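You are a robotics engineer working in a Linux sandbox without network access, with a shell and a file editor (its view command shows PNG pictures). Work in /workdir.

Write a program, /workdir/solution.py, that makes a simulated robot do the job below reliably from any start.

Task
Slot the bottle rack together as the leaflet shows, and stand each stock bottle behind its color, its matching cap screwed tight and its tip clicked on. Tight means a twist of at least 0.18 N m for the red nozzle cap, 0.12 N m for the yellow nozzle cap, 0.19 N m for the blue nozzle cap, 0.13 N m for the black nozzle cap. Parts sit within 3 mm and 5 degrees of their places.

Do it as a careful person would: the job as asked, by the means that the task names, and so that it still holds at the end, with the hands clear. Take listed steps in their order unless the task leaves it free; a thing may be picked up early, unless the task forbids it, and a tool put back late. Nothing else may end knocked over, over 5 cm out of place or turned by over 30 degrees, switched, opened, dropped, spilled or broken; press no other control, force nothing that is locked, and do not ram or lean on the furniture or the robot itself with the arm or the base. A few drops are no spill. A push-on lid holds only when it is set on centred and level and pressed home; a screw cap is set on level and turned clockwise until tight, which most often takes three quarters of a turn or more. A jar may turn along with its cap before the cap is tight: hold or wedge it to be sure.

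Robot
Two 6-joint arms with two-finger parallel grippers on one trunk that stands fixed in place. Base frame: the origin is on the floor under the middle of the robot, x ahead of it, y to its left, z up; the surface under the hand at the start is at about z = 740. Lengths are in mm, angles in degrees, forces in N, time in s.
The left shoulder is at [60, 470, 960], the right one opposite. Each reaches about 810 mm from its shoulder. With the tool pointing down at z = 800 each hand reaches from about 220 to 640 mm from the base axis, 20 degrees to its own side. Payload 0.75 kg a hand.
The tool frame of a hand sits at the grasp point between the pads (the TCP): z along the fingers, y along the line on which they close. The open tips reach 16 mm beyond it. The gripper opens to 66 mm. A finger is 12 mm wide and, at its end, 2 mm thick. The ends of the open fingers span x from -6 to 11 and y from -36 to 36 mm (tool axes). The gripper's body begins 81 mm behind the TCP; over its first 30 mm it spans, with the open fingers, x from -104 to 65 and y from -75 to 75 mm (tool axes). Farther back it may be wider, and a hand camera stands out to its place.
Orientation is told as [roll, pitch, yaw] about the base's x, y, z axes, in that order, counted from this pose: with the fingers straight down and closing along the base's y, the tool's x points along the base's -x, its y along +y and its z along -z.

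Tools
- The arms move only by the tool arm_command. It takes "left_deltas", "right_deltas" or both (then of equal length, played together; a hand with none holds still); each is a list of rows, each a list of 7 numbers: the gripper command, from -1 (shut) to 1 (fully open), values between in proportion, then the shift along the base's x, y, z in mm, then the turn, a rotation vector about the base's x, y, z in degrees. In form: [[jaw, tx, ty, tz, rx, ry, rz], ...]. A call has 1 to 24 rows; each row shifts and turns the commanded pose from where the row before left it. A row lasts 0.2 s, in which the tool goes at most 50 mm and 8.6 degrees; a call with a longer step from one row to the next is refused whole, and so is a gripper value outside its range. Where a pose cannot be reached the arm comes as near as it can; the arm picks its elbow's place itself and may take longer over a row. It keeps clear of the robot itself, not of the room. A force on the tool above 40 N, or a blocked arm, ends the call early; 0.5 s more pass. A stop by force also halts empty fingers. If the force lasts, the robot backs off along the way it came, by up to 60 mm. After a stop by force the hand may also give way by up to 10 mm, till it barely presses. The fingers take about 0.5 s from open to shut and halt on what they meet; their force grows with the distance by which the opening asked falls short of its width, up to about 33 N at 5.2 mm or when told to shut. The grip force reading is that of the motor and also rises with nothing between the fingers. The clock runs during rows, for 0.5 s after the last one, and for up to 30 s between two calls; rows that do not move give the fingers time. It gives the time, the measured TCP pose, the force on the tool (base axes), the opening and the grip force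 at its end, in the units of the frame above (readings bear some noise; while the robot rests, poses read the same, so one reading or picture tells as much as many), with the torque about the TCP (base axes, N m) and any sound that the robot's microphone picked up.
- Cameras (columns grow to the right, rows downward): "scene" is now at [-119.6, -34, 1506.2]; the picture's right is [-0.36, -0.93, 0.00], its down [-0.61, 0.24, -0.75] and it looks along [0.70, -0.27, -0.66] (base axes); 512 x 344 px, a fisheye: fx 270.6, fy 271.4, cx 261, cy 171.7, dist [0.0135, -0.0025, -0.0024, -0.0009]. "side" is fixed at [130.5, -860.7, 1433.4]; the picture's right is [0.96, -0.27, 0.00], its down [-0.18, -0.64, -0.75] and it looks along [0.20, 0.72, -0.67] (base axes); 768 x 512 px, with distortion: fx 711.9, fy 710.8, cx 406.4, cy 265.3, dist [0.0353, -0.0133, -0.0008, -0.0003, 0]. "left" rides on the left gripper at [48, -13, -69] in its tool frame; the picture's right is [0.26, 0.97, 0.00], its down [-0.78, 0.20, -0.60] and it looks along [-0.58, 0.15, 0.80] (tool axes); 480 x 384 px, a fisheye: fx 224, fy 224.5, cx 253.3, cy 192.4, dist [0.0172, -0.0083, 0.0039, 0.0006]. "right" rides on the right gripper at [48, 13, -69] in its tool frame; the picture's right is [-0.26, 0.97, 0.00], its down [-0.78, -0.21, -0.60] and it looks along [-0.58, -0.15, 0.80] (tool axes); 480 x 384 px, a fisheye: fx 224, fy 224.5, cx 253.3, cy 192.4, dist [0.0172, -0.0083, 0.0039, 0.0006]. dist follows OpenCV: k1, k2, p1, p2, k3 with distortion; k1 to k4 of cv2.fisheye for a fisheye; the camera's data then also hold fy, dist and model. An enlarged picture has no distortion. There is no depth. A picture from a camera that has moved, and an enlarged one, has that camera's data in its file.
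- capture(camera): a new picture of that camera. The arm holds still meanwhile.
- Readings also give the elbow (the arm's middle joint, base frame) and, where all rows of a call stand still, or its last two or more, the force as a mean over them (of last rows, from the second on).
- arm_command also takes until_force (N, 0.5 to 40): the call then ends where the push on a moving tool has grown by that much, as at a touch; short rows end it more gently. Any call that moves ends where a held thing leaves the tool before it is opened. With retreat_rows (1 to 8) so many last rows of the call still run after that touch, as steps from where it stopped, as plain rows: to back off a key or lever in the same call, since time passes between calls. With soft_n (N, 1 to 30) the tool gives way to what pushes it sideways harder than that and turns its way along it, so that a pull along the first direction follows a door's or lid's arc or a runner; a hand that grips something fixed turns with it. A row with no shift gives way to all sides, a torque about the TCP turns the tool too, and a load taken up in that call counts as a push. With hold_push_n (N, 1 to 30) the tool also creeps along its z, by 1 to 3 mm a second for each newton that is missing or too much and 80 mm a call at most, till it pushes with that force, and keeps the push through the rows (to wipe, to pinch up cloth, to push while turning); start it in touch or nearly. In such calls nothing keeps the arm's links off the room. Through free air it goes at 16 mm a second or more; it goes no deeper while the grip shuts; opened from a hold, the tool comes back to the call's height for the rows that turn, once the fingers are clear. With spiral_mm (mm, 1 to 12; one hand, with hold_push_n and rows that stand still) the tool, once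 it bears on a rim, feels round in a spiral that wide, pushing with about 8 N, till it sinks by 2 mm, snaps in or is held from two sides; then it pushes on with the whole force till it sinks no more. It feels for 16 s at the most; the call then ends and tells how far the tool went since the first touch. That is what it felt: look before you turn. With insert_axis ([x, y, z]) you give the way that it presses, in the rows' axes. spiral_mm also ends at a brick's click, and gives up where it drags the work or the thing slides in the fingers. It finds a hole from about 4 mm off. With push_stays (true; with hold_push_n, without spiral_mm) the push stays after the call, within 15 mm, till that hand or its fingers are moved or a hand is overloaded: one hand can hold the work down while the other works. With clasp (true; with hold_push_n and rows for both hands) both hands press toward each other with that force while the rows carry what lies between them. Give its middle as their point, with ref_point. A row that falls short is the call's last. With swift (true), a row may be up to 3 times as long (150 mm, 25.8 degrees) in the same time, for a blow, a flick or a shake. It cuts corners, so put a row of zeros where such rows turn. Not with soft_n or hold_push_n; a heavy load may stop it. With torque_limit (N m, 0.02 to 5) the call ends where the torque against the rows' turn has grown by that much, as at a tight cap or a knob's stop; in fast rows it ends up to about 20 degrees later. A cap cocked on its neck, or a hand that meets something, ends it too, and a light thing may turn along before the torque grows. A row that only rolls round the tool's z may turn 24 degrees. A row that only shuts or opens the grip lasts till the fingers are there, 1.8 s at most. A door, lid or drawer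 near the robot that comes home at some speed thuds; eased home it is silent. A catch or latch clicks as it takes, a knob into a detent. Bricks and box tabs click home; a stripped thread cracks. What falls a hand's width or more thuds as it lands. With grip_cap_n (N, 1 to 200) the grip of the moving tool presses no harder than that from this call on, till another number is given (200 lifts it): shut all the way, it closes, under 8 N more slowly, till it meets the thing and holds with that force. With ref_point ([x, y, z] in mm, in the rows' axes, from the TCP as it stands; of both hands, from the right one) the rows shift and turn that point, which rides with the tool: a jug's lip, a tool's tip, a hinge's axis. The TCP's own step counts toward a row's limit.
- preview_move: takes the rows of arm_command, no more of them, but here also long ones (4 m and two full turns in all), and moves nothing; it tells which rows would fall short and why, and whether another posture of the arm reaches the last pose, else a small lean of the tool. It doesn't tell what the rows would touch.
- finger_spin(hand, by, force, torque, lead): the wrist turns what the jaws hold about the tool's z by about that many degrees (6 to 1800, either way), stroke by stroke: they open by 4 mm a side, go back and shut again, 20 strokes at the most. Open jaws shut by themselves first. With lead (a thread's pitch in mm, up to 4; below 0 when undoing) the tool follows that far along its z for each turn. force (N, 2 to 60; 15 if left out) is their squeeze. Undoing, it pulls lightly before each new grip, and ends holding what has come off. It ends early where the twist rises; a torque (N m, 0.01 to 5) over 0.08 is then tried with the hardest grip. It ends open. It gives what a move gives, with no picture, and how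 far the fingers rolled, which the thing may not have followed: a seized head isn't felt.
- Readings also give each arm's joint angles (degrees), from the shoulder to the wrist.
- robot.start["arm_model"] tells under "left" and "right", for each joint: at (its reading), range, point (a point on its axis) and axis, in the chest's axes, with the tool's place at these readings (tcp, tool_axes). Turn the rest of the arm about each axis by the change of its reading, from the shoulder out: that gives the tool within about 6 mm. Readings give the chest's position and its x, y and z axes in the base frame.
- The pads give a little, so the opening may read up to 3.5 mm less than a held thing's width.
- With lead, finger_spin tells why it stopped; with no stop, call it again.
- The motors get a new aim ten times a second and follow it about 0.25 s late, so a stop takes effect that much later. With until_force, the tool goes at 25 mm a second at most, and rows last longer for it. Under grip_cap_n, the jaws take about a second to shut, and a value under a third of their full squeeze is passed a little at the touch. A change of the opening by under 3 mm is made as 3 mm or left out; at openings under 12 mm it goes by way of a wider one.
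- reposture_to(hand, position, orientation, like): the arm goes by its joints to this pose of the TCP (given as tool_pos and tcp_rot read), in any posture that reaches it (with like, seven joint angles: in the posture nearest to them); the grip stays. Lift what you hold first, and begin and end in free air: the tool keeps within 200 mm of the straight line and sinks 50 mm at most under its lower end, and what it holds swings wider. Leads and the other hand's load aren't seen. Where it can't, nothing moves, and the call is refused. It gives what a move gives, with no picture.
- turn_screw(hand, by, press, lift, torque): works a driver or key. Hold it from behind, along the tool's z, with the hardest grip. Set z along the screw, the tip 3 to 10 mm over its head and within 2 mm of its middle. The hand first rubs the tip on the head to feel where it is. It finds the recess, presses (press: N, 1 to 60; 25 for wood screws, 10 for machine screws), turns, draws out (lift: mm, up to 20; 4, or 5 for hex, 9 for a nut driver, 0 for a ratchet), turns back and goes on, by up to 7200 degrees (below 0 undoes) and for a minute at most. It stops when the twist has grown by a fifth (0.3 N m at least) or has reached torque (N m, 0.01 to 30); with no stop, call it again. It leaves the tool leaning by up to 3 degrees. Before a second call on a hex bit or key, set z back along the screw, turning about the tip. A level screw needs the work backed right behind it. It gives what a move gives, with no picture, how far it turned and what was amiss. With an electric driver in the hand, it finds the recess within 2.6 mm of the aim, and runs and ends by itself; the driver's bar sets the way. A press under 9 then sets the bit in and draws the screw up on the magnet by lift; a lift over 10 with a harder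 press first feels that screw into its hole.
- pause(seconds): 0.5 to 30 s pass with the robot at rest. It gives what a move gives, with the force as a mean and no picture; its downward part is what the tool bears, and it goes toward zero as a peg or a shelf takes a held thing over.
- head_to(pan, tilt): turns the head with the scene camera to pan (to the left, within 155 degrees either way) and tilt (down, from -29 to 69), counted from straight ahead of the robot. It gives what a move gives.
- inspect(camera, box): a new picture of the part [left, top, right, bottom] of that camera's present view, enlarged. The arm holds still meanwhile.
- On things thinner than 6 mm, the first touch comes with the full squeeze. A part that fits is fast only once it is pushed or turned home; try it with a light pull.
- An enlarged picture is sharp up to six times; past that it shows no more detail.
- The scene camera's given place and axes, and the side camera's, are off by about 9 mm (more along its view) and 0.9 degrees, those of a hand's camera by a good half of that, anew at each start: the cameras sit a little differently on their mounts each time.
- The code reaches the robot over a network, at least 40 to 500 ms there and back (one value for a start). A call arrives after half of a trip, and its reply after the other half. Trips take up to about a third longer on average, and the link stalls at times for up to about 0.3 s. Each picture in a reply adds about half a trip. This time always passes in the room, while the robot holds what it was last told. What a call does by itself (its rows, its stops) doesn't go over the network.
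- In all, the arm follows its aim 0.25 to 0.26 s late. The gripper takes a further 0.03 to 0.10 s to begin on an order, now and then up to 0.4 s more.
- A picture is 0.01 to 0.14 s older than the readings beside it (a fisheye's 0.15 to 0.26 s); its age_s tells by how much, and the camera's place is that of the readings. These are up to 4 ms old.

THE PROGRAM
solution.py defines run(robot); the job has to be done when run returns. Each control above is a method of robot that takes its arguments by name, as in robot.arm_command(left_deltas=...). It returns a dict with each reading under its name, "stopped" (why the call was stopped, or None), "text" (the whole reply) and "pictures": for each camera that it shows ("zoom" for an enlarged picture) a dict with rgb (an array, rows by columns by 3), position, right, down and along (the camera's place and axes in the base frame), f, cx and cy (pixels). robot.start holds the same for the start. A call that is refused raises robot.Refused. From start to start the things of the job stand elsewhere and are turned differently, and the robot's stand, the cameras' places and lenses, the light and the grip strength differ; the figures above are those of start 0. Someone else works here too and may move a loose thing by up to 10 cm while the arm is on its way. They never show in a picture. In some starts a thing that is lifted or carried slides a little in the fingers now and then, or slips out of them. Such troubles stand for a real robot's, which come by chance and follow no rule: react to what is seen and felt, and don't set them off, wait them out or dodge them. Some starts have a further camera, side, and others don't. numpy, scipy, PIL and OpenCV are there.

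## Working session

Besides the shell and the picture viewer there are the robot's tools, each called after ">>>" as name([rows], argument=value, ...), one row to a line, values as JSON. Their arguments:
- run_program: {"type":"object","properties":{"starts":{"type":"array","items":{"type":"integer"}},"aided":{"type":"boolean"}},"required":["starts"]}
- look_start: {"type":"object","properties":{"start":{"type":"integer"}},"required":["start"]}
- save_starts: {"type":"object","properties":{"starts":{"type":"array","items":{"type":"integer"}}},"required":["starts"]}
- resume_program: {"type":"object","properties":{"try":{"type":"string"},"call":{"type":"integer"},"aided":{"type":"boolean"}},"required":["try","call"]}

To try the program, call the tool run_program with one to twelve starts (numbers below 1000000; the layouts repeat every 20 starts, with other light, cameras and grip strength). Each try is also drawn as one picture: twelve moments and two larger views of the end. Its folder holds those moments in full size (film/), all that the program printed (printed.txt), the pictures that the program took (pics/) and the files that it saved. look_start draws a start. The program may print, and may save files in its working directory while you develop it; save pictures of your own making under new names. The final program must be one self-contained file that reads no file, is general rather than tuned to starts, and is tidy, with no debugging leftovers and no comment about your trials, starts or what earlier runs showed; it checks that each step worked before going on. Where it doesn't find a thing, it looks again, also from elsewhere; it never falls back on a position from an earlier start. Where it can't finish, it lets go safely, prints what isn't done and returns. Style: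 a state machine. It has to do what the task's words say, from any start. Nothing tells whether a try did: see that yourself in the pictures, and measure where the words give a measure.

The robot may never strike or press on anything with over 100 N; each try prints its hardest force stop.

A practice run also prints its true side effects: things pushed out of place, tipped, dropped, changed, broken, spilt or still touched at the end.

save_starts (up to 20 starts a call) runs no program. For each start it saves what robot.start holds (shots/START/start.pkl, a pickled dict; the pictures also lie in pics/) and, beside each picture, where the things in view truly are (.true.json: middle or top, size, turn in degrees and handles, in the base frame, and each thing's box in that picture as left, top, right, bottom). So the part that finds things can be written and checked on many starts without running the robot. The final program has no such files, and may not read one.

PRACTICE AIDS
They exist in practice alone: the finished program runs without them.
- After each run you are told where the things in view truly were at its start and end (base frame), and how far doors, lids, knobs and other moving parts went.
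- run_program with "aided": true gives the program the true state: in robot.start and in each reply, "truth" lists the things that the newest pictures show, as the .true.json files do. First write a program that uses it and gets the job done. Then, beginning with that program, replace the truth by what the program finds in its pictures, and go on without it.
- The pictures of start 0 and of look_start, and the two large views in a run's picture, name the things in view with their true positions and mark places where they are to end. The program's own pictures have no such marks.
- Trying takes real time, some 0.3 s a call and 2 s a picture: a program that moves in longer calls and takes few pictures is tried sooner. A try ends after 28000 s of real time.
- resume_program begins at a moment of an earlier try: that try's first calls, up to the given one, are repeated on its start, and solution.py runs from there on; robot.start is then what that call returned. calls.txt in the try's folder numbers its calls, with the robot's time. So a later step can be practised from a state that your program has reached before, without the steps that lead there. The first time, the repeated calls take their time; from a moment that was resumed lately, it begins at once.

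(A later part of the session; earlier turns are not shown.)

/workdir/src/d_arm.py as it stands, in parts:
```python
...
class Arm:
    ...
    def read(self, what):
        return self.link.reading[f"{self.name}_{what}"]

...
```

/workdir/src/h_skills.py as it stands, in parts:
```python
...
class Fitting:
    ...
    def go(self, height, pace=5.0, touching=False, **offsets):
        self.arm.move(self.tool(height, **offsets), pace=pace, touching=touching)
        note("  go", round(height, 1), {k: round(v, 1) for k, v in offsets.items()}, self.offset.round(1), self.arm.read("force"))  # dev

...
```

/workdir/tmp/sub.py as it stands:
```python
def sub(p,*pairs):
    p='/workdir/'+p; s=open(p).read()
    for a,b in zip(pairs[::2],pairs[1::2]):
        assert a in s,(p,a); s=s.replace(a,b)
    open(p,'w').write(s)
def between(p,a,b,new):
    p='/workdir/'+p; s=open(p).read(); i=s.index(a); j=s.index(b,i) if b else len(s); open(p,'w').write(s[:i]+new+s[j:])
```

```bash
cd /workdir; L=runs/017_start121/log.txt; grep -vE "spot|calibrate" $L | sed -n '1,12p;13,52p' | cut -c1-210; grep calibrate $L | sed -n '6p;12p' | cut -c1-220
```

```text
[0 0] STATE SURVEY  
[36 97] STATE CHOOSE  
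[36 97] STATE SHIFT_RACK slot in divider 1 
[36 97] rack left [380.  40. 740.] -142.50000000000003 4.935884153469717 34.429424790833366 557.570557455283
[38 106]   look base 0.96/610 [ 0.1  0.2  0.3  0.2 -0.  -0. ] [343]
[40 108]   look base 0.94/566 [-0.1 -0.3  0.2 -0.1 -0.1 -0. ] [308]
[48 116]   shut base 5.6 23.6
[58 131]   look base 0.96/588 [-0.4 -0.7  0.2  0.   0.1  0.1] [328]
[58 131] STATE CHOOSE  
[58 131] STATE TAKE slot in divider 1 
[58 131] plan divider left 6.2 [18. 38. 85.  2. 58. 13.] [41. 53. 55.  2. 73. -6.] 0
[60 135]   look divider 0.91/95 [-0.4  0.1  0.4  0.2  0.1 -0.2] [48, 35]
[62 137]   look divider 0.90/119 [-0.  -0.1  0.9  0.   0.3  0. ] [59, 49]
[70 145]   shut divider 5.0 25.0
[72 149] STATE FIT slot in divider 1 
[74 151]   look base 0.95/429 [ 0.2  0.4 -0.1  0.  -0.   0. ] | HELD 0.98/90 [ 0.8 -0.  -1.4 -0.5  1.4 -0.4] [288]
[75 153]   go 60.0 {'along': -3, 'across': 1.5, 'roll': 6} [-4.6  1.5 57.7  5.8  0.2  0.1] [12.1, -9.8, -1.5]
[76 153]   look base 0.91/505 [ 0.2 -0.  -0.1 -0.  -0.2  0.2] | HELD 0.97/90 [-0.1  0.  -0.4 -0.1 -0.2  0. ] [310]
[78 157]   go 49.5 {'along': -3, 'across': np.float64(1.5), 'roll': 6} [-2.2  2.8 52.6  6.1 -0.1  0.2] [2.0, -1.0, 3.1]
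[79 158]   go 49.1 {'along': -3, 'across': np.float64(1.5), 'roll': 6} [-2.1  2.8 52.4  6.1 -0.1  0.2] [-6.1, 6.3, 2.4]
[80 159]   go 48.9 {'along': -3, 'across': np.float64(0.0), 'roll': 6} [-2.   2.7 52.3  6.1 -0.1  0.2] [-1.1, 2.7, 4.6]
[81 160]   go 48.8 {'along': -3, 'across': np.float64(-1.5), 'roll': 6} [-1.7  0.3 50.3  6.1 -0.2  0.3] [8.9, -5.9, -1.6]
[82 162]   go 46.8 {'along': -3, 'across': np.float64(-3.0), 'roll': 6} [-1.9 -0.3 48.7  6.1 -0.1  0.4] [1.5, 0.3, 3.5]
[83 163]   go 47.7 {'along': -3} [-2.5 -0.5 49.1  0.   0.1 -0. ] [-9.2, 8.5, 0.4]
[84 164]   go 35.3 {'along': -2.5, 'pitch': -5.0} [-1.6 -0.1 33.2  0.1 -4.7  0.2] [10.2, -8.9, -2.5]
[85 164]   look base 0.94/414 [-0.3 -0.2 -0.3 -0.1 -0.   0. ] | HELD 0.95/88 [-0.1 -0.  -0.5 -0.1 -0.1 -0. ] [274]
[86 166]   go 30.3 {'along': -2.5, 'pitch': -5.0} [-2.   0.3 29.7  0.1 -5.   0.2] [-2.5, 0.6, 2.3]
[87 168]   go 23.8 {'along': np.float64(-2.5), 'pitch': -5.0} [-1.4  0.  24.8 -0.  -5.   0.2] [-2.5, 0.5, 2.7]
[88 170]   go 21.3 {'along': np.float64(-2.5), 'pitch': -5.0} [-1.2  0.  23.2 -0.  -5.   0.2] [0.2, -1.2, 4.0]
[89 171]   go 19.7 {'along': np.float64(-1.0), 'pitch': -5.0} [ 0.1  0.3 22.9 -0.  -4.8  0.2] [-9.0, 6.1, 3.6]
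[90 172]   go 21.9 {} [ 0.5  0.4 22.8  0.  -0.   0.1] [-10.3, 9.3, 0.6]
[91 172]   look base 0.91/381 [ 1.1 -0.3 -0.3 -0.1 -0.1 -0.4] | HELD 0.94/90 [-0.1 -0.1 -0.2  0.1 -0.1  0.1] [245]
[92 175]   go 6.0 {} [ 0.2 -0.   7.9  0.2  0.2  0.1] [-10.0, 8.8, 2.0]
[93 176]   go -3.5 {'yaw': 0} [ 3.4  0.2  3.5  0.4 -0.7 -0.2] [0.2, -0.1, 8.7]
[94 177]   go -3.5 {'yaw': 0} [ 3.4  0.2  3.4  0.4 -0.7 -0.2] [-0.4, 1.1, 8.4]
[95 178]   go -3.5 {'yaw': 2} [ 3.5  0.7  3.4  0.4 -0.9  1.2] [9.3, -8.4, 1.6]
[96 180]   go -3.5 {'yaw': -2} [ 3.1 -0.2  3.3 -0.  -0.5 -1.6] [-9.4, 7.9, 6.9]
[97 181]   go -3.5 {'yaw': 3} [ 3.5  0.6  3.3  0.1 -0.6  2.4] [5.5, -3.4, 1.7]
[98 182]   go -3.5 {'yaw': -3} [ 3.7 -0.9  3.3 -0.3 -0.8 -2.4] [-9.3, 6.4, 5.6]
[99 183]   go -3.5 {'yaw': 0} [ 3.6  0.2  3.2  0.4 -0.6 -0. ] [8.2, -7.2, 2.0]
[103 188] STATE CHECK slot in divider 1 
[104 188]   look base 0.95/444 [ 1.7 -1.9 -0.2 -0.  -0.1 -0.2] | divider 0.96/85 [ 1.8 -2.   0.8  0.5  0.2  0.2] [293]
[104 188] check divider [-0.1 -0.3  0.9] 0.6
[104 188] STATE CHOOSE  
[104 188] STATE TAKE slot in divider 2 
[104 188] plan divider left 5.7 [ 27.  18. 122.   2.  41.  21.] [47. 52. 57.  2. 71. -0.] 0
[106 193]   look divider 0.96/93 [-0.3  0.3 -0.3 -0.2  0.  -0.1] [52, 34]
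[108 195]   look divider 0.98/123 [-0.  -0.3  0.9  0.   0.2  0.1] [71, 47]
[110 198]   shut divider 5.0 23.9
[112 201] STATE FIT slot in divider 2 
[114 204]   look base 0.95/656 [-0.1  0.3 -0.2  0.1 -0.  -0. ] | HELD 0.97/93 [ 0.8 -0.2 -1.7 -0.3  1.1 -0.3] [412]
[115 206]   go 60.0 {'along': -3, 'across': 1.5, 'roll': 6} [-6.5  2.1 55.8  5.8  0.8 -0. ] [6.8, -6.7, -1.9]
[22 58] calibrate right 5 True 6 [ 0.6 -0.1 -0.1 -1.  -2.6 -0.1 -2.5  1.4 -0.9  0.1  0.1 -1.8 -2.  -0.   0.4 -0.3  0.1] [0.4  0.41 0.37 0.14 0.27 0.29]
[36 97] calibrate left 5 True 6 [ 0.3 -0.  -0.1 -1.7 -0.7 -5.  -0.2 -0.4  0.5  0.2  0.   1.6  0.3  2.7  0.2 -0.6 -0. ] [0.27 0.38 0.32 0.14 0.26 0.31]
```

```bash
cd /workdir; L=runs/017_start121/log.txt; awk '/STATE TAKE slot in the rail/{p=1} /stand the red/{p=0} p' $L | cut -c1-170 | head -90
```

```text
[320 470] STATE TAKE slot in the rail 
[320 470] plan rail left 2.1 [ -1.  30. 102.   2.  49.  -6.] [ 57.  41.  79.   2.  61. -82.] 0
[322 475]   look rail 0.42/265 [-0.1 -0.1 -0.1 -0.2  0.   0. ] [5, 7]
[322 475] STATE RECOVER slot in the rail the rail is not where it was
[325 480] STATE CHOOSE  
[325 480] STATE FIND slot in the rail 
[327 482] spot rail [(0.64, [471.0, 477.0, 748.0], 1)]
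[327 482] STATE EXAMINE slot in the rail 
[329 495] spot rail [(0.77, [456.0, 480.0, 748.0], 1)]
[330 495]   look rail 0.78/134 [-0.3  0.   0.   0.  -0.   0. ] [51]
[330 495] STATE TAKE slot in the rail 
[330 495] plan rail left 2.2 [ -1.  30. 102.   2.  49.  -6.] [50. 41. 79.  2. 61. 91.] 0
[332 499]   look rail 0.70/228 [-0.1  0.2  0.4 -0.1 -0.  -0. ] [69]
[334 501]   look rail 0.73/226 [ 0.5  0.  -0.5 -0.4 -0.2 -0.1] [74]
[340 507]   shut rail 5.0 24.1
[342 511] STATE FIT slot in the rail 
[344 514]   look base 0.95/323 [ 0.4 -0.5 -0.3 -0.2  0.  -0.1] | HELD 0.83/121 [-0.  -0.3 -0.2  0.6 -0.1 -0.1] [230]
[345 517]   go 57.0 {'along': -3, 'across': -1.5, 'roll': -6} [-5.2 -1.9 57.  -6.  -0.   0. ] [-7.0, 8.7, 1.1]
[346 517]   look base 0.83/296 [-0.4  0.1  0.  -0.2  0.4 -0. ] | HELD 0.85/123 [ 0.1  0.  -0.1  0.   0.2 -0. ] [182]
[348 520]   go 46.5 {'along': -3, 'across': np.float64(-1.5), 'roll': -6} [-4.  -1.4 43.8 -6.1 -0.   0.3] [-5.8, 6.5, 2.0]
[349 522]   go 42.8 {'along': -3} [-3.1 -0.2 40.1 -0.1 -0.1  0.1] [7.4, -9.0, -2.9]
[350 523]   go 30.0 {'along': -1.0, 'pitch': 0.0} [ 0.2 -0.5 30.6 -0.  -0.1  0. ] [-1.2, 1.4, 2.2]
[351 523]   look base 0.84/230 [-0.1  0.7  0.5 -0.4  0.   0.2] | HELD 0.84/119 [-0.2 -0.   0.3 -0.2 -0.5 -0.3] [154]
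[352 525]   go 25.0 {'along': -1.0, 'pitch': 0.0} [-0.4  0.5 25.8  0.1 -0.   0. ] [7.2, -9.6, -3.0]
[353 527]   go 18.5 {'along': np.float64(-1.0), 'pitch': 0.0} [-1.8  0.5 21.6  0.1 -0.   0. ] [-3.6, 2.8, 6.5]
[354 528]   go 18.1 {'along': np.float64(-1.0), 'pitch': 0.0} [-1.8  0.6 21.6  0.1 -0.   0. ] [-3.0, 1.4, 7.7]
[355 529]   go 18.1 {'along': np.float64(0.5), 'pitch': 0.0} [-1.8  0.8 21.6  0.2 -0.   0.1] [1.8, 1.2, 7.1]
[356 530]   go 18.1 {'along': np.float64(2.0), 'pitch': 0.0} [ 0.2  0.7 21.7  0.2 -0.   0.1] [5.4, -5.4, -2.4]
[357 531]   go 18.2 {'along': np.float64(3.5), 'pitch': 0.0} [ 1.3  0.6 21.8  0.1 -0.   0.1] [4.2, -2.7, -2.5]
[358 533]   go 18.3 {'along': np.float64(5.0), 'pitch': 0.0} [ 4.8  0.5 21.7  0.1  0.1  0.1] [6.8, -6.1, -2.0]
[359 534]   go 18.2 {'along': np.float64(6.5), 'pitch': 0.0} [ 6.2  0.4 22.   0.1  0.1  0. ] [4.5, -4.9, -1.1]
[360 535]   go 18.5 {'along': np.float64(8.0), 'pitch': 0.0} [ 7.4  0.6 21.9  0.1  0.1  0.1] [4.4, -3.5, -3.1]
[361 536]   go 18.4 {'along': np.float64(9.5), 'pitch': 0.0} [ 9.4  0.8 22.   0.1  0.1  0.1] [6.0, -6.2, -1.6]
[362 538]   go 18.5 {'along': np.float64(11.0), 'pitch': 0.0} [ 9.9  0.6 21.9  0.1  0.1  0.1] [7.1, -7.4, -3.3]
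[363 539]   go 18.4 {'along': np.float64(12.5), 'pitch': 0.0} [11.6  0.4 21.6  0.1  0.1  0.1] [4.2, -4.2, -3.3]
[364 540]   go 18.1 {'along': np.float64(14.0), 'pitch': 0.0} [13.8  0.4 21.9  0.1  0.1  0.1] [2.7, -3.1, -1.3]
[365 542]   go 30.0 {'along': 1.0, 'pitch': 0.0} [ 2.2  0.4 28.7  0.  -0.1  0.1] [-0.9, -0.2, -5.1]
[366 542]   look base 0.84/222 [-0.2 -0.   0.5 -0.2  0.  -0. ] | HELD 0.85/122 [-0.3  0.1 -0.1 -0.  -0.1  0.1] [152]
[367 544]   go 25.0 {'along': 1.0, 'pitch': 0.0} [ 0.3  0.2 23.9 -0.1 -0.1  0.2] [-2.7, 2.3, 0.9]
[368 545]   go 18.5 {'along': np.float64(1.0), 'pitch': 0.0} [ 0.2  1.1 18.   0.2 -0.1  0.3] [0.3, -0.1, 3.7]
[369 547]   go 14.5 {'along': np.float64(1.0), 'pitch': 0.0} [ 0.7  0.4 15.1  0.3 -0.2  0.3] [0.8, 0.2, 1.9]
[370 548]   go 14.1 {} [ 0.7 -0.  14.7  0.2 -0.1  0.1] [-5.8, 6.9, 0.3]
[371 548]   look base 0.79/213 [-0.   0.   0.5 -0.1 -0.2  0.1] | HELD 0.85/114 [ 0.1 -0.1 -1.  -0.1  0.7 -0.1] [135]
[372 550]   go 3.0 {} [ 0.1  0.3  3.9 -0.  -0.1 -0. ] [1.4, -0.8, 1.5]
[373 552]   go -3.5 {'yaw': 0} [-0.2  0.8  0.2 -0.  -0.1  0.1] [-0.9, 2.4, 6.2]
[377 557] STATE CHECK slot in the rail 
[378 557]   look base 0.87/381 [ 0.8 -0.4  0.   0.1 -0.  -0. ] | rail 0.79/185 [ 0.7 -0.8  0.6 -0.4 -0.4 -0.2] [253]
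[378 557] check rail [0.3 0.2 0.6] 0.6
[378 557] STATE CHOOSE  
```

```bash
cd /workdir; python3 - <<'E'
exec(open('tmp/sub.py').read())
sub('src/h_skills.py','{k: round(v, 1) for k, v in offsets.items()}','*(f"{k[:2]}{v:.1f}" for k, v in offsets.items())')
E
cat > tmp/dv.py <<'E'
import sys,re,glob
for run in sys.argv[1:]:
    txt=open(run+'/log.txt').read()
    for blk in re.findall(r'STATE FIT slot in div.*?(?=STATE (?:CHOOSE|FIT))',txt,re.S):
        gos=[(float(m[0]),[float(x) for x in m[1].split()]) for m in re.findall(r'go (-?[\d.]+) .*?\[([^\]]*)\] \[',blk)]
        held=[[float(x) for x in m.split()] for m in re.findall(r'HELD \S+ \[([^\]]*)\]',blk)]
        s=[round(sum(h[k] for h in held),1) for k in (0,2,4)]
        print(run[-3:],'n',len(gos),'heldsum',s,'h:',' '.join('%.0f'%g[1][2] for g in gos[:28]),'| last',gos[-1][1][:3],re.findall(r'check (.*)',blk))
E
python3 tmp/dv.py runs/017_start{121,126,129,135,112}
```

```text
121 n 21 heldsum [0.5, -2.5, 1.0] h: 58 53 52 52 50 49 49 33 30 25 23 23 23 8 4 3 3 3 3 3 3 | last [3.6, 0.2, 3.2] ['divider [-0.1 -0.3  0.9] 0.6']
121 n 17 heldsum [0.9, -2.5, 1.1] h: 56 50 46 46 34 30 24 23 20 6 3 3 3 3 3 3 3 | last [2.5, -0.5, 3.2] ['divider [ 0.2 -0.5  1.2] 0.5']
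121 n 57 heldsum [12.6, -8.0, 16.8] h: 56 53 53 53 50 45 43 38 37 36 36 36 34 32 29 28 34 35 34 34 32 30 28 28 28 34 35 33 | last [4.6, -0.1, 2.4] ['divider [ 0.1 -0.8  1.2] 0.6']
121 n 20 heldsum [-0.4, -0.9, 0.1] h: 58 50 47 44 36 35 27 27 26 24 22 24 7 2 2 2 2 2 2 2 | last [2.0, -0.2, 1.8] ['divider [-0.  -0.2  0.7] 0.8']
121 n 18 heldsum [0.5, -0.2, 0.3] h: 54 46 44 33 31 29 30 26 22 20 7 1 1 1 1 1 1 1 | last [1.3, -0.5, 0.8] ['divider [ 0.   0.2 -0. ] 0.4']
126 n 27 heldsum [0.9, -2.7, 1.0] h: 55 54 56 53 52 52 51 51 50 49 51 35 31 26 24 24 23 23 23 6 3 3 3 3 3 3 3 | last [1.1, 1.4, 3.3] ['divider [-0.3  0.1  0.2] 0.4']
126 n 20 heldsum [0.6, -2.6, 1.4] h: 59 49 46 43 35 32 27 27 26 23 22 22 5 2 2 2 2 2 2 2 | last [2.3, 0.3, 1.9] ['divider [-0.3 -0.1  0.3] 0.9']
126 n 19 heldsum [1.1, -3.2, 1.3] h: 58 51 48 46 42 32 26 26 24 23 24 5 2 2 3 2 3 3 3 | last [1.6, -0.3, 2.8] ['divider [-0.  -0.1  0.1] 0.8']
126 n 28 heldsum [1.3, -4.0, 2.2] h: 57 52 50 48 45 42 42 39 36 34 32 32 30 30 35 31 26 24 22 22 6 3 3 3 3 3 3 3 | last [1.9, -0.0, 2.6] ['divider [-0.  -0.2  0.6] 0.7']
126 n 31 heldsum [-0.9, -2.3, -0.3] h: 56 53 53 52 51 51 51 51 51 50 62 52 52 49 46 46 36 31 26 24 23 22 21 6 2 2 2 2 | last [1.9, -0.2, 1.7] ['divider [ 0.5 -0.  -0.6] 0.8']
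129 n 83 heldsum [2.4, -1.5, 2.4] h: 55 55 55 53 51 51 50 49 49 49 61 55 55 55 53 51 51 50 50 50 61 54 57 54 54 51 49 48 | last [2.2, 3.5, 31.1] []
129 n 32 heldsum [-0.1, 0.1, 0.2] h: 56 56 58 56 53 52 51 50 50 50 63 51 47 49 34 32 30 30 30 30 26 24 22 22 8 5 5 5 | last [2.8, 1.6, 3.2] ['divider [ 0.1 -0.2 -0. ] 0.8']
129 n 26 heldsum [3.0, -1.9, 3.6] h: 58 50 47 47 36 32 28 28 28 28 28 28 28 33 28 24 21 19 12 7 6 5 3 2 2 1 | last [3.1, 1.4, 1.3] ['divider [-0.5 -0.1  0.3] 0.2']
129 n 13 heldsum [0.9, -0.9, 1.6] h: 53 49 48 36 31 27 27 28 26 22 22 7 1 | last [-0.4, 0.1, 0.8] ['divider [-0.6 -0.2  0.6] 0.6']
129 n 17 heldsum [1.4, -1.4, 2.6] h: 58 49 46 46 36 29 24 22 19 10 1 1 1 1 1 1 1 | last [1.3, 0.3, 1.3] ['divider [ 0.  -0.4  0.4] 0.4']
129 n 20 heldsum [4.7, -2.5, 5.9] h: 58 49 46 45 41 40 37 37 36 35 31 29 29 36 30 24 21 18 7 1 | last [1.6, -0.2, 0.6] ['divider [0.  0.4 1.8] 0.2']
135 n 39 heldsum [7.0, -5.5, 9.7] h: 58 53 52 51 49 47 49 41 42 38 38 38 36 35 33 32 33 34 31 32 30 28 28 28 28 33 30 25 | last [3.9, 0.6, 3.1] ['divider [ 0.  -0.3  1.1] 0.6']
135 n 16 heldsum [0.9, -3.2, 0.6] h: 56 49 46 34 30 24 23 20 6 4 4 4 4 4 4 4 | last [2.0, -0.2, 3.8] ['divider [-0.1  0.   1.7] 0.3']
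135 n 17 heldsum [-0.3, -3.3, 0.5] h: 58 46 42 34 29 24 23 22 21 8 3 3 3 3 3 3 3 | last [2.2, -0.5, 3.3] ['divider [ 0.  -0.1  0.9] 0.4']
135 n 20 heldsum [0.1, 0.5, -1.5] h: 58 51 49 48 36 32 25 24 24 23 23 21 10 4 4 4 4 4 4 4 | last [2.3, -0.9, 3.6] ['divider [ 0.1 -0.3  1.1] 0.8']
135 n 29 heldsum [6.4, -5.5, 8.3] h: 58 50 47 45 42 41 36 36 33 29 28 28 28 35 34 31 31 28 24 20 18 6 3 3 3 3 3 3 | last [3.5, -0.4, 3.0] ['divider [-0.1 -0.5  1.1] 0.8']
112 n 19 heldsum [2.0, -1.6, 1.0] h: 56 52 51 50 48 48 34 31 24 23 21 7 3 3 3 3 3 3 3 | last [4.1, 0.6, 2.9] ['divider [-0.  -0.3  0.7] 0.2']
112 n 49 heldsum [7.3, -6.4, 12.3] h: 58 50 48 47 41 40 37 37 36 34 31 29 28 32 34 33 34 30 28 28 28 28 35 36 34 34 32 30 | last [1.5, -0.4, 2.3] ['divider [ 0.3 -0.6  1.1] 0.5']
112 n 17 heldsum [-0.7, -1.7, -0.2] h: 59 49 46 45 34 30 25 22 20 6 2 2 2 2 2 2 2 | last [1.6, -0.3, 1.7] ['divider [-0.1 -0.4  0.5] 0.3']
112 n 51 heldsum [-2.8, -0.7, -2.2] h: 59 54 54 54 54 54 54 54 54 54 61 55 57 57 57 57 55 55 54 54 57 54 54 54 53 53 54 54 | last [0.7, -0.7, 1.6] ['divider [-0.2 -0.4  0.4] 0.3']
112 n 15 heldsum [-0.5, 0.2, -1.2] h: 58 51 49 48 35 31 28 28 28 28 25 22 23 6 1 | last [0.2, -0.0, 0.8] ['divider [-0.4 -0.3 -0.4] 0.4']
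```

```bash
cd /workdir; wc -l src/*.py exp/dev.py; cat src/a_geom.py src/b_shapes.py
```

```text
   156 src/a_geom.py
   240 src/b_shapes.py
   422 src/c_vision.py
   266 src/d_arm.py
   265 src/e_world.py
   129 src/f_scene.py
   190 src/g_plan.py
   258 src/h_skills.py
   245 src/i_job.py
    74 exp/dev.py
  2245 total
import collections
import enum
import functools
import itertools
import math
import numpy as np
import cv2
from scipy.linalg import block_diag
from scipy.ndimage import median_filter
from scipy.spatial import ConvexHull
from scipy.spatial.transform import Rotation

DOWN = np.diag([-1.0, 1.0, -1.0])
UP = np.array([0.0, 0.0, 1.0])


def vec(*values):
    return np.array(values, float)


def unit(v):
    return np.asarray(v, float) / np.linalg.norm(v)


def turn(rotvec_deg):
    return cv2.Rodrigues(np.radians(np.asarray(rotvec_deg, float)))[0]


def rotvec(R):
    return Rotation.from_matrix(R).as_rotvec(degrees=True)


def rot_z(deg):
    c, s = math.cos(math.radians(deg)), math.sin(math.radians(deg))
    return np.array([[c, -s, 0], [s, c, 0], [0, 0, 1.0]])


def rot_y(deg):
    c, s = math.cos(math.radians(deg)), math.sin(math.radians(deg))
    return np.array([[c, 0, s], [0, 1.0, 0], [-s, 0, c]])


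def rot_x(deg):
    c, s = math.cos(math.radians(deg)), math.sin(math.radians(deg))
    return np.array([[1.0, 0, 0], [0, c, -s], [0, s, c]])


def pose(p=(0, 0, 0), R=None):
    T = np.eye(4)
    T[:3, 3] = p
    if R is not None:
        T[:3, :3] = R
    return T


def inv(T):
    return pose(-T[:3, :3].T @ T[:3, 3], T[:3, :3].T)


def apply(T, points):
    return np.asarray(points, float) @ T[:3, :3].T + T[:3, 3]


def shifted(T, d):
    return pose(T[:3, 3] + d, T[:3, :3])


def wrap(deg):
    return (deg + 180.0) % 360.0 - 180.0


def heading(v):
    return math.degrees(math.atan2(v[1], v[0]))


def angle_between(a, b):
    return math.degrees(math.acos(np.clip(unit(a) @ unit(b), -1, 1)))


def tool_rotation(yaw, lean=0.0):
    """Fingers down, leaning by `lean` toward the heading `yaw`; the camera trails that heading."""
    return rot_z(yaw) @ rot_y(-lean) @ DOWN


class Chain:
    """Kinematics of one arm: waist, shoulder, elbow and a spherical wrist."""

    def __init__(self, model, chest):
        used = [0, 1, 3, 4, 5, 6]
        point, axis = np.array(model["point"]), np.array(model["axis"])
        self.limits = np.array(model["range"])[used]
        self.shoulder = point[1] + chest
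        self.side = math.copysign(1.0, axis[0][2])
        upper = point[3] - point[1]
        self.upper = np.linalg.norm(upper)
        self.fore = np.linalg.norm(point[5] - point[3])
        self.hand = np.linalg.norm(np.array(model["tcp"]) - point[5])
        ahead = rot_z(self.side * model["at"][0])[:, 0]
        self.crook = math.degrees(math.atan2(upper @ ahead, upper[2])) - model["at"][1]

    def frames(self, q):
        """Elbow, wrist and tool pose at the joint angles q."""
        waist = rot_z(self.side * q[0])
        elbow = self.shoulder + waist @ rot_y(q[1] + self.crook)[:, 2] * self.upper
        fore = waist @ rot_y(q[1] + q[2])
        wrist = elbow + fore[:, 2] * self.fore
        R = fore @ rot_z(self.side * q[3]) @ rot_y(q[4]) @ rot_z(self.side * q[5])
        return elbow, wrist, pose(wrist + R[:, 2] * self.hand, R)

    def forward(self, q):
        return self.frames(q)[2]

    def solve(self, T, near=None):
        """Joint angles (elbow up, forearm rolled by under 90 degrees) for the tool pose T, or None."""
        d = T[:3, 3] - T[:3, 2] * self.hand - self.shoulder
        r, span = math.hypot(d[0], d[1]), np.linalg.norm(d)
        bend = (span ** 2 - self.upper ** 2 - self.fore ** 2) / (2 * self.upper * self.fore)
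        if abs(bend) >= 1:
            return None
        bend = math.acos(bend)
        lift = math.atan2(r, d[2]) - math.atan2(self.fore * math.sin(bend), self.upper + self.fore * math.cos(bend))
        q = np.zeros(6)
        q[0] = self.side * heading(d)
        q[1] = math.degrees(lift) - self.crook
        q[2] = math.degrees(bend) + self.crook
        W = (rot_z(self.side * q[0]) @ rot_y(q[1] + q[2])).T @ T[:3, :3]
        q[3] = self.side * math.degrees(math.atan2(W[1, 2], W[0, 2]))
        q[4] = math.degrees(math.acos(np.clip(W[2, 2], -1, 1)))
        q[5] = self.side * math.degrees(math.atan2(W[2, 1], -W[2, 0]))
        if abs(q[3]) > 90:
            q[3:] = wrap(q[3] + 180), -q[4], wrap(q[5] + 180)
        if near is not None:
            q[5] = near[5] + wrap(q[5] - near[5])
        return q

    def jacobian(self, q):
        """Tool shift (mm) and turn (degrees) for one degree of each joint."""
        T = self.forward(q)
        J = np.zeros((6, 6))
        for j in range(6):
            U = self.forward(q + 0.01 * np.eye(6)[j])
            J[:, j] = np.r_[U[:3, 3] - T[:3, 3], rotvec(U[:3, :3] @ T[:3, :3].T)] / 0.01
        return J


def read_pose(reply, hand):
    roll, pitch, yaw = reply[hand + "_tcp_rot"]
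    return pose(reply[hand + "_tool_pos"], rot_z(yaw) @ rot_y(pitch) @ rot_x(roll) @ DOWN)


def read_joints(reply, hand):
    return np.array(reply[hand + "_joint angles"], float)[[0, 1, 3, 4, 5, 6]]


def pose_angles(T):
    return Rotation.from_matrix(T[:3, :3] @ DOWN).as_euler("xyz", degrees=True)


# ---------------------------------------------------------------- solid models

PINE, WALNUT, RED, YELLOW, BLUE, BLACK, WHITE, TABLE, OPEN, SHEEN, BORE = range(11)
COLORS = {"red": RED, "yellow": YELLOW, "blue": BLUE, "black": BLACK}


class Faceted:
    """A union of convex pieces, with the straight edges that a camera can follow. `blocks` are boxes
    that enclose it; `labels` are (left, right, bottom, top, material) on its face toward -y."""

    def __init__(self, material, pieces, edges, blocks=(), labels=(), step=2.0):
        self.material, self.blocks, self.labels = material, np.array(blocks, float), labels
        width = max(len(piece) for piece in pieces)
        self.planes = np.array([list(piece) + [piece[0]] * (width - len(piece)) for piece in pieces], np.float32)
        points, tangents = [], []
        for a, b in edges:
            a, b = vec(*a), vec(*b)
            n = max(1, int(np.linalg.norm(b - a) / step))
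            points += [a + (b - a) * (i + 0.5) / n for i in range(n)]
            tangents += [(b - a) / n] * n
        self.points, self.tangents = np.array(points), np.array(tangents)
        corners = np.array(edges, float).reshape(-1, 3)
        self.middle = (corners.min(0) + corners.max(0)) / 2
        self.radius = np.linalg.norm(corners - self.middle, axis=1).max() + 2

    def outline(self, eye):
        return self.points, self.tangents

    def cast(self, eye, rays):
        """Distance to the first hit, and its material and normal."""
        normals = self.planes[..., :3]
        slope = (rays.astype(np.float32) @ normals.reshape(-1, 3).T).reshape(len(rays), *normals.shape[:2])
        slope[np.abs(slope) < 1e-7] = 1e-7
        t = (self.planes[..., 3] - normals @ eye).astype(np.float32) / slope
        entries = np.where(slope < 0, t, -np.inf)
        enter = entries.max(2)
        leave = np.where(slope > 0, t, np.inf).min(2)
        enter = np.where((enter < leave) & (enter > 0), enter, np.inf)
        rows, piece = np.arange(len(rays)), enter.argmin(1)
        depth, normal = enter[rows, piece], normals[piece, entries[rows, piece].argmax(1)]
        material = np.full(len(rays), self.material)
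        x, _, z = (eye + rays * np.minimum(depth, 1e4)[:, None]).T
        for left, right, bottom, top, paint in self.labels:
            material[(normal[:, 1] < -0.9) & (left < x) & (x < right) & (bottom < z) & (z < top)] = paint
        return depth, material, normal

    def gap(self, points):
        """How far the points lie outside."""
        return box_gap(np.maximum(self.blocks[:, :1] - points, points - self.blocks[:, 1:]))


def box_gap(excess):
    return (np.linalg.norm(np.maximum(excess, 0), axis=-1) + np.minimum(excess.max(-1), 0)).min(0)


def box_planes(low, high):
    return [(*(-np.eye(3)[k]), -low[k]) for k in range(3)] + [(*np.eye(3)[k], high[k]) for k in range(3)]


def notched_plate(half, y, z, top=(), bottom=(), bevel=0.25):
    """Pieces and edges of a plate along x; each notch is (middle, width, depth)."""
    notches = sorted([(*n, True) for n in top] + [(*n, False) for n in bottom])
    pieces, start = [], -half
    for middle, width, depth, on_top in notches:
        pieces.append(box_planes((start, y[0], z[0]), (middle - width / 2, y[1], z[1])))
        low, high = (z[0], z[1] - depth) if on_top else (z[0] + depth, z[1])
        pieces.append(box_planes((middle - width / 2 - 1, y[0], low), (middle + width / 2 + 1, y[1], high)))
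        start = middle + width / 2
    pieces.append(box_planes((start, y[0], z[0]), (half, y[1], z[1])))
    end, z0, z1 = half - bevel, z[0] + bevel, z[1] - bevel
    ring = [(-end, z0)]
    for middle, width, depth in sorted(bottom):
        w = width / 2 + bevel
        ring += [(middle - w, z0), (middle - w, z0 + depth), (middle + w, z0 + depth), (middle + w, z0)]
    ring += [(end, z0), (end, z1)]
    for middle, width, depth in sorted(top, reverse=True):
        w = width / 2 + bevel
        ring += [(middle + w, z1), (middle + w, z1 - depth), (middle - w, z1 - depth), (middle - w, z1)]
    ring.append((-end, z1))
    faces = (y[0] + bevel, y[1] - bevel)
    edges = [((a[0], face, a[1]), (b[0], face, b[1])) for a, b in zip(ring, ring[1:] + ring[:1]) for face in faces]
    edges += [((x, faces[0], h), (x, faces[1], h)) for x, h in ring]
    return pieces, edges


class Turned:
    """A body of revolution about z. Each profile row is radius, height, the material up to
    the next row, and whether the circle there shows as an edge. `drums` (radius, top) enclose it."""

    def __init__(self, material, profile, drums, step=1.0):
        self.material, self.drums, self.step = material, np.array(drums, float), step
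        table = np.array(profile, float)
        self.r0, self.z0, self.r1, self.z1 = table[:-1, 0], table[:-1, 1], table[1:, 0], table[1:, 1]
        self.materials = table[:-1, 2].astype(int)
        self.middle = vec(0, 0, (table[:, 1].min() + table[:, 1].max()) / 2)
        self.radius = np.hypot(table[:, 0], table[:, 1] - self.middle[2]).max() + 2
        points, tangents = [], []
        for r, z, _, shows in profile:
            if shows:
                n = int(2 * math.pi * r / step)
                a = np.arange(n) * 2 * math.pi / n
                points.append(np.c_[r * np.cos(a), r * np.sin(a), np.full(n, z)])
                tangents.append(np.c_[-np.sin(a), np.cos(a), np.zeros(n)] * step)
        self.points, self.tangents = np.vstack(points), np.vstack(tangents)

    def outline(self, eye):
        points, tangents = [self.points], [self.tangents]
        bearing, distance = math.atan2(eye[1], eye[0]), math.hypot(eye[0], eye[1]) + 1e-9
        for r0, z0, r1, z1 in zip(self.r0, self.z0, self.r1, self.z1):
            if z1 - z0 < 0.5:
                continue
            grazing = (r0 + (r1 - r0) * (eye[2] - z0) / (z1 - z0)) / distance
            if abs(grazing) < 1:
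                n = max(1, int(math.hypot(r1 - r0, z1 - z0) / self.step))
                for a in (bearing - math.acos(grazing), bearing + math.acos(grazing)):
                    low, high = vec(r0 * math.cos(a), r0 * math.sin(a), z0), vec(r1 * math.cos(a), r1 * math.sin(a), z1)
                    points.append(low + np.outer((np.arange(n) + 0.5) / n, high - low))
                    tangents.append(np.tile((high - low) / n, (n, 1)))
        return np.vstack(points), np.vstack(tangents)

    def cast(self, eye, rays):
        dr, dz = self.r1 - self.r0, self.z1 - self.z0
        dz = np.where(np.abs(dz) < 0.01, 0.01, dz)
        k = dr / dz
        base, rate = self.r0 + k * (eye[2] - self.z0), rays[:, 2:] * k
        a = (rays[:, :2] ** 2).sum(1)[:, None] - rate ** 2
        b = (rays[:, :2] @ eye[:2])[:, None] - rate * base
        square = b * b - a * (eye[:2] @ eye[:2] - base ** 2)
        root = np.sqrt(np.maximum(square, 0))
        t = np.stack([-b - root, -b + root]) / np.where(np.abs(a) < 1e-12, 1e-12, a)
        share = (eye[2] + t * rays[:, 2:] - self.z0) / dz
        t = np.where((square > 0) & (share >= 0) & (share <= 1) & (t > 0), t, np.inf).min(0)
        part = t.argmin(1)
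        t = t[np.arange(len(rays)), part]
        outward = eye[:2] + rays[:, :2] * np.where(np.isfinite(t), t, 0)[:, None]
        outward /= np.linalg.norm(outward, axis=1, keepdims=True) + 1e-9
        normal = np.c_[outward * dz[part, None], -dr[part]] / np.hypot(dr, dz)[part, None]
        return t, self.materials[part], normal

    def gap(self, points):
        height = np.maximum(points[:, 2] - self.drums[:, 1:], -points[:, 2])
        return box_gap(np.dstack([np.hypot(points[:, 0], points[:, 1]) - self.drums[:, :1], height]))


def hull_planes(points):
    return [(*row[:3], -row[3]) for row in np.unique(ConvexHull(points).equations.round(5), axis=0)]


@functools.lru_cache(maxsize=64)
def fingers_shape(opening, margin=0.0):
    """Both fingers in the tool's frame, fattened outward by `margin`."""
    pieces, edges = [], []
    for side in (-1, 1):
        def section(back):
            inner = opening / 2 - 0.2 + 0.09 * back
            outer = inner + 1.15 + 0.303 * back
            near, far = 8.93 + 0.216 * back, -1.0 - 0.343 * back
            return [(x, side * y, FINGER_END - back) for x, y in ((near, inner), (far, inner), (far, outer), (near, outer))]

        end = section(0)
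        knuckle = [(x, side * (opening / 2 + y), z) for y in (4.5, 27)
                   for x, z in ((18, -27), (30, -41), (33.5, -48), (30, -56), (24, -80), (-24, -80), (-24, -45))]
        for corners in (end + section(66), knuckle):
            pieces.append([(*p[:3], p[3] + (margin if p[1] * side > -0.9 else 0)) for p in hull_planes(corners)])
        edges += [(end[0], end[1]), (end[3], section(30)[3]), (end[1], section(52)[1])]
    shape = Faceted(BLACK, pieces, edges, step=1.0)
    shape.middle, shape.radius = vec(0, 0, -30), 200.0
    return shape


@functools.lru_cache(maxsize=64)
def hand_beads(opening):
    """Balls (x, y, z, radius) that fill the fingers, the gripper's body and the camera, in the tool's frame."""
    beads = []
    for back in (1, 6, 11, 17, 24, 32, 41, 51, 62):
        r = 0.6 + 0.15 * back
        across = np.linspace(-1 - 0.343 * back + r, 8.9 + 0.216 * back - r, 3)
        beads += [(x, side * (opening / 2 + 0.09 * back + r), FINGER_END - back, r) for x in across for side in (-1, 1)]
    knuckles = ((8, -34), (22, -48), (0, -52), (-14, -54), (16, -68), (-14, -70))
    beads += [(x, side * (opening / 2 + 16), z, 12) for x, z in knuckles for side in (-1, 1)]
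    beads += [(x, y, z, 14) for x in np.linspace(-92, 52, 9) for y in np.linspace(-62, 62, 8) for z in (-94, -126)
              if abs(y) < 50 or abs(x + 5) < 45]
    beads += [(x, y, z, 11) for x, z in ((60, -66), (66, -76), (48, -74)) for y in (-30, -15, 0, 15, 30)]
    return np.array(beads + [(0, 0, -165, 50), (0, 0, -200, 50)], float)


FINGER_END, FINGER_MIDDLE = 16.0, 4.0
PITCH, SLOT, HALF_SPAN = 57.0, 6.8, 28.5
FLOOR_TOP, GROOVE_FLOOR, RACK_TOP = 12.0, 9.0, 62.0
STATIONS = [PITCH * k for k in range(-2, 3)]
CELLS = {name: PITCH * (k - 1.5) for k, name in enumerate(COLORS)}
DIVIDER_HEIGHT, RAIL_HEIGHT, BOTTLE_HEIGHT, CAP_HEIGHT, TIP_HEIGHT = 53.0, 50.0, 106.0, 33.5, 18.7


def rack_base_shape():
    floor = notched_plate(132, (-48, 48), (0, FLOOR_TOP), top=[(x, SLOT, FLOOR_TOP - GROOVE_FLOOR) for x in STATIONS])
    wall = notched_plate(132, (HALF_SPAN - 3, HALF_SPAN + 3), (FLOOR_TOP, RACK_TOP), top=[(x, SLOT, 25.7) for x in STATIONS])
    blocks = [((-132, -48, 0), (132, 48, FLOOR_TOP)), ((-132, HALF_SPAN - 3, 0), (132, HALF_SPAN + 3, RACK_TOP))]
    return Faceted(PINE, floor[0] + wall[0], floor[1] + wall[1], blocks)


def divider_shape():
    pieces, edges = notched_plate(44, (-3, 3), (0, DIVIDER_HEIGHT), [(-HALF_SPAN, SLOT, 28)], [(HALF_SPAN, SLOT, 28.3)])
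    return Faceted(WALNUT, pieces, edges, [((-44, -3, 0), (44, 3, DIVIDER_HEIGHT))], step=1.0)


def rail_shape():
    pieces, edges = notched_plate(132, (-3, 3), (0, RAIL_HEIGHT), bottom=[(x, SLOT, 24.5) for x in STATIONS])
    labels = [(-114, 114, 26.5, 47.5, WHITE)]
    for name, x in CELLS.items():
        labels += [(x - 25.5, x + 25.5, 28.5, 45.3, COLORS[name]), (x - 14.8, x + 14.8, 6, 20, COLORS[name])]
    for left, right, bottom, top, _ in labels[1:]:
        ring = [(left, -3, bottom), (right, -3, bottom), (right, -3, top), (left, -3, top)]
        edges += zip(ring, ring[1:] + ring[:1])
    return Faceted(PINE, pieces, edges, [((-132, -3, 0), (132, 3, RAIL_HEIGHT))], labels, step=1.5)


def bottle_shape(c):
    return Turned(c, [(0, 0, WHITE, 0), (21.5, 0, WHITE, 0), (23.4, 2, WHITE, 0), (23.4, 14, c, 1), (23.4, 79, WHITE, 1),
                      (23.4, 84, WHITE, 0), (21.8, 87.5, WHITE, 0), (13, 93, WHITE, 0), (13, BOTTLE_HEIGHT, WHITE, 0),
                      (12.2, BOTTLE_HEIGHT, BORE, 1), (12.2, 92, BORE, 0), (0, 92, BORE, 0)], [(23.5, 89), (13, BOTTLE_HEIGHT)])


def cap_shape(c):
    return Turned(c, [(0, 0, c, 0), (16.2, 0, c, 1), (16.2, 13, c, 1), (7.2, 13, c, 0), (4.6, 18.5, c, 0), (3, 18.5, c, 0),
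                      (3, 27, c, 0), (1.7, CAP_HEIGHT, c, 1), (0, CAP_HEIGHT, c, 0)],
                  [(16.3, 13), (7, 18.5), (3, CAP_HEIGHT)], step=0.6)


def tip_shape(c):
    return Turned(c, [(0, 0, c, 0), (6.25, 0, c, 1), (6.25, 15, c, 0), (5.6, 17, c, 0), (4.2, TIP_HEIGHT - 0.2, c, 1),
                      (0, TIP_HEIGHT, c, 0)], [(6.25, TIP_HEIGHT)], step=0.5)


BASE, DIVIDER, RAIL = rack_base_shape(), divider_shape(), rail_shape()
BOTTLE = {name: bottle_shape(c) for name, c in COLORS.items()}
CAP = {name: cap_shape(c) for name, c in COLORS.items()}
TIP = {name: tip_shape(c) for name, c in COLORS.items()}
```

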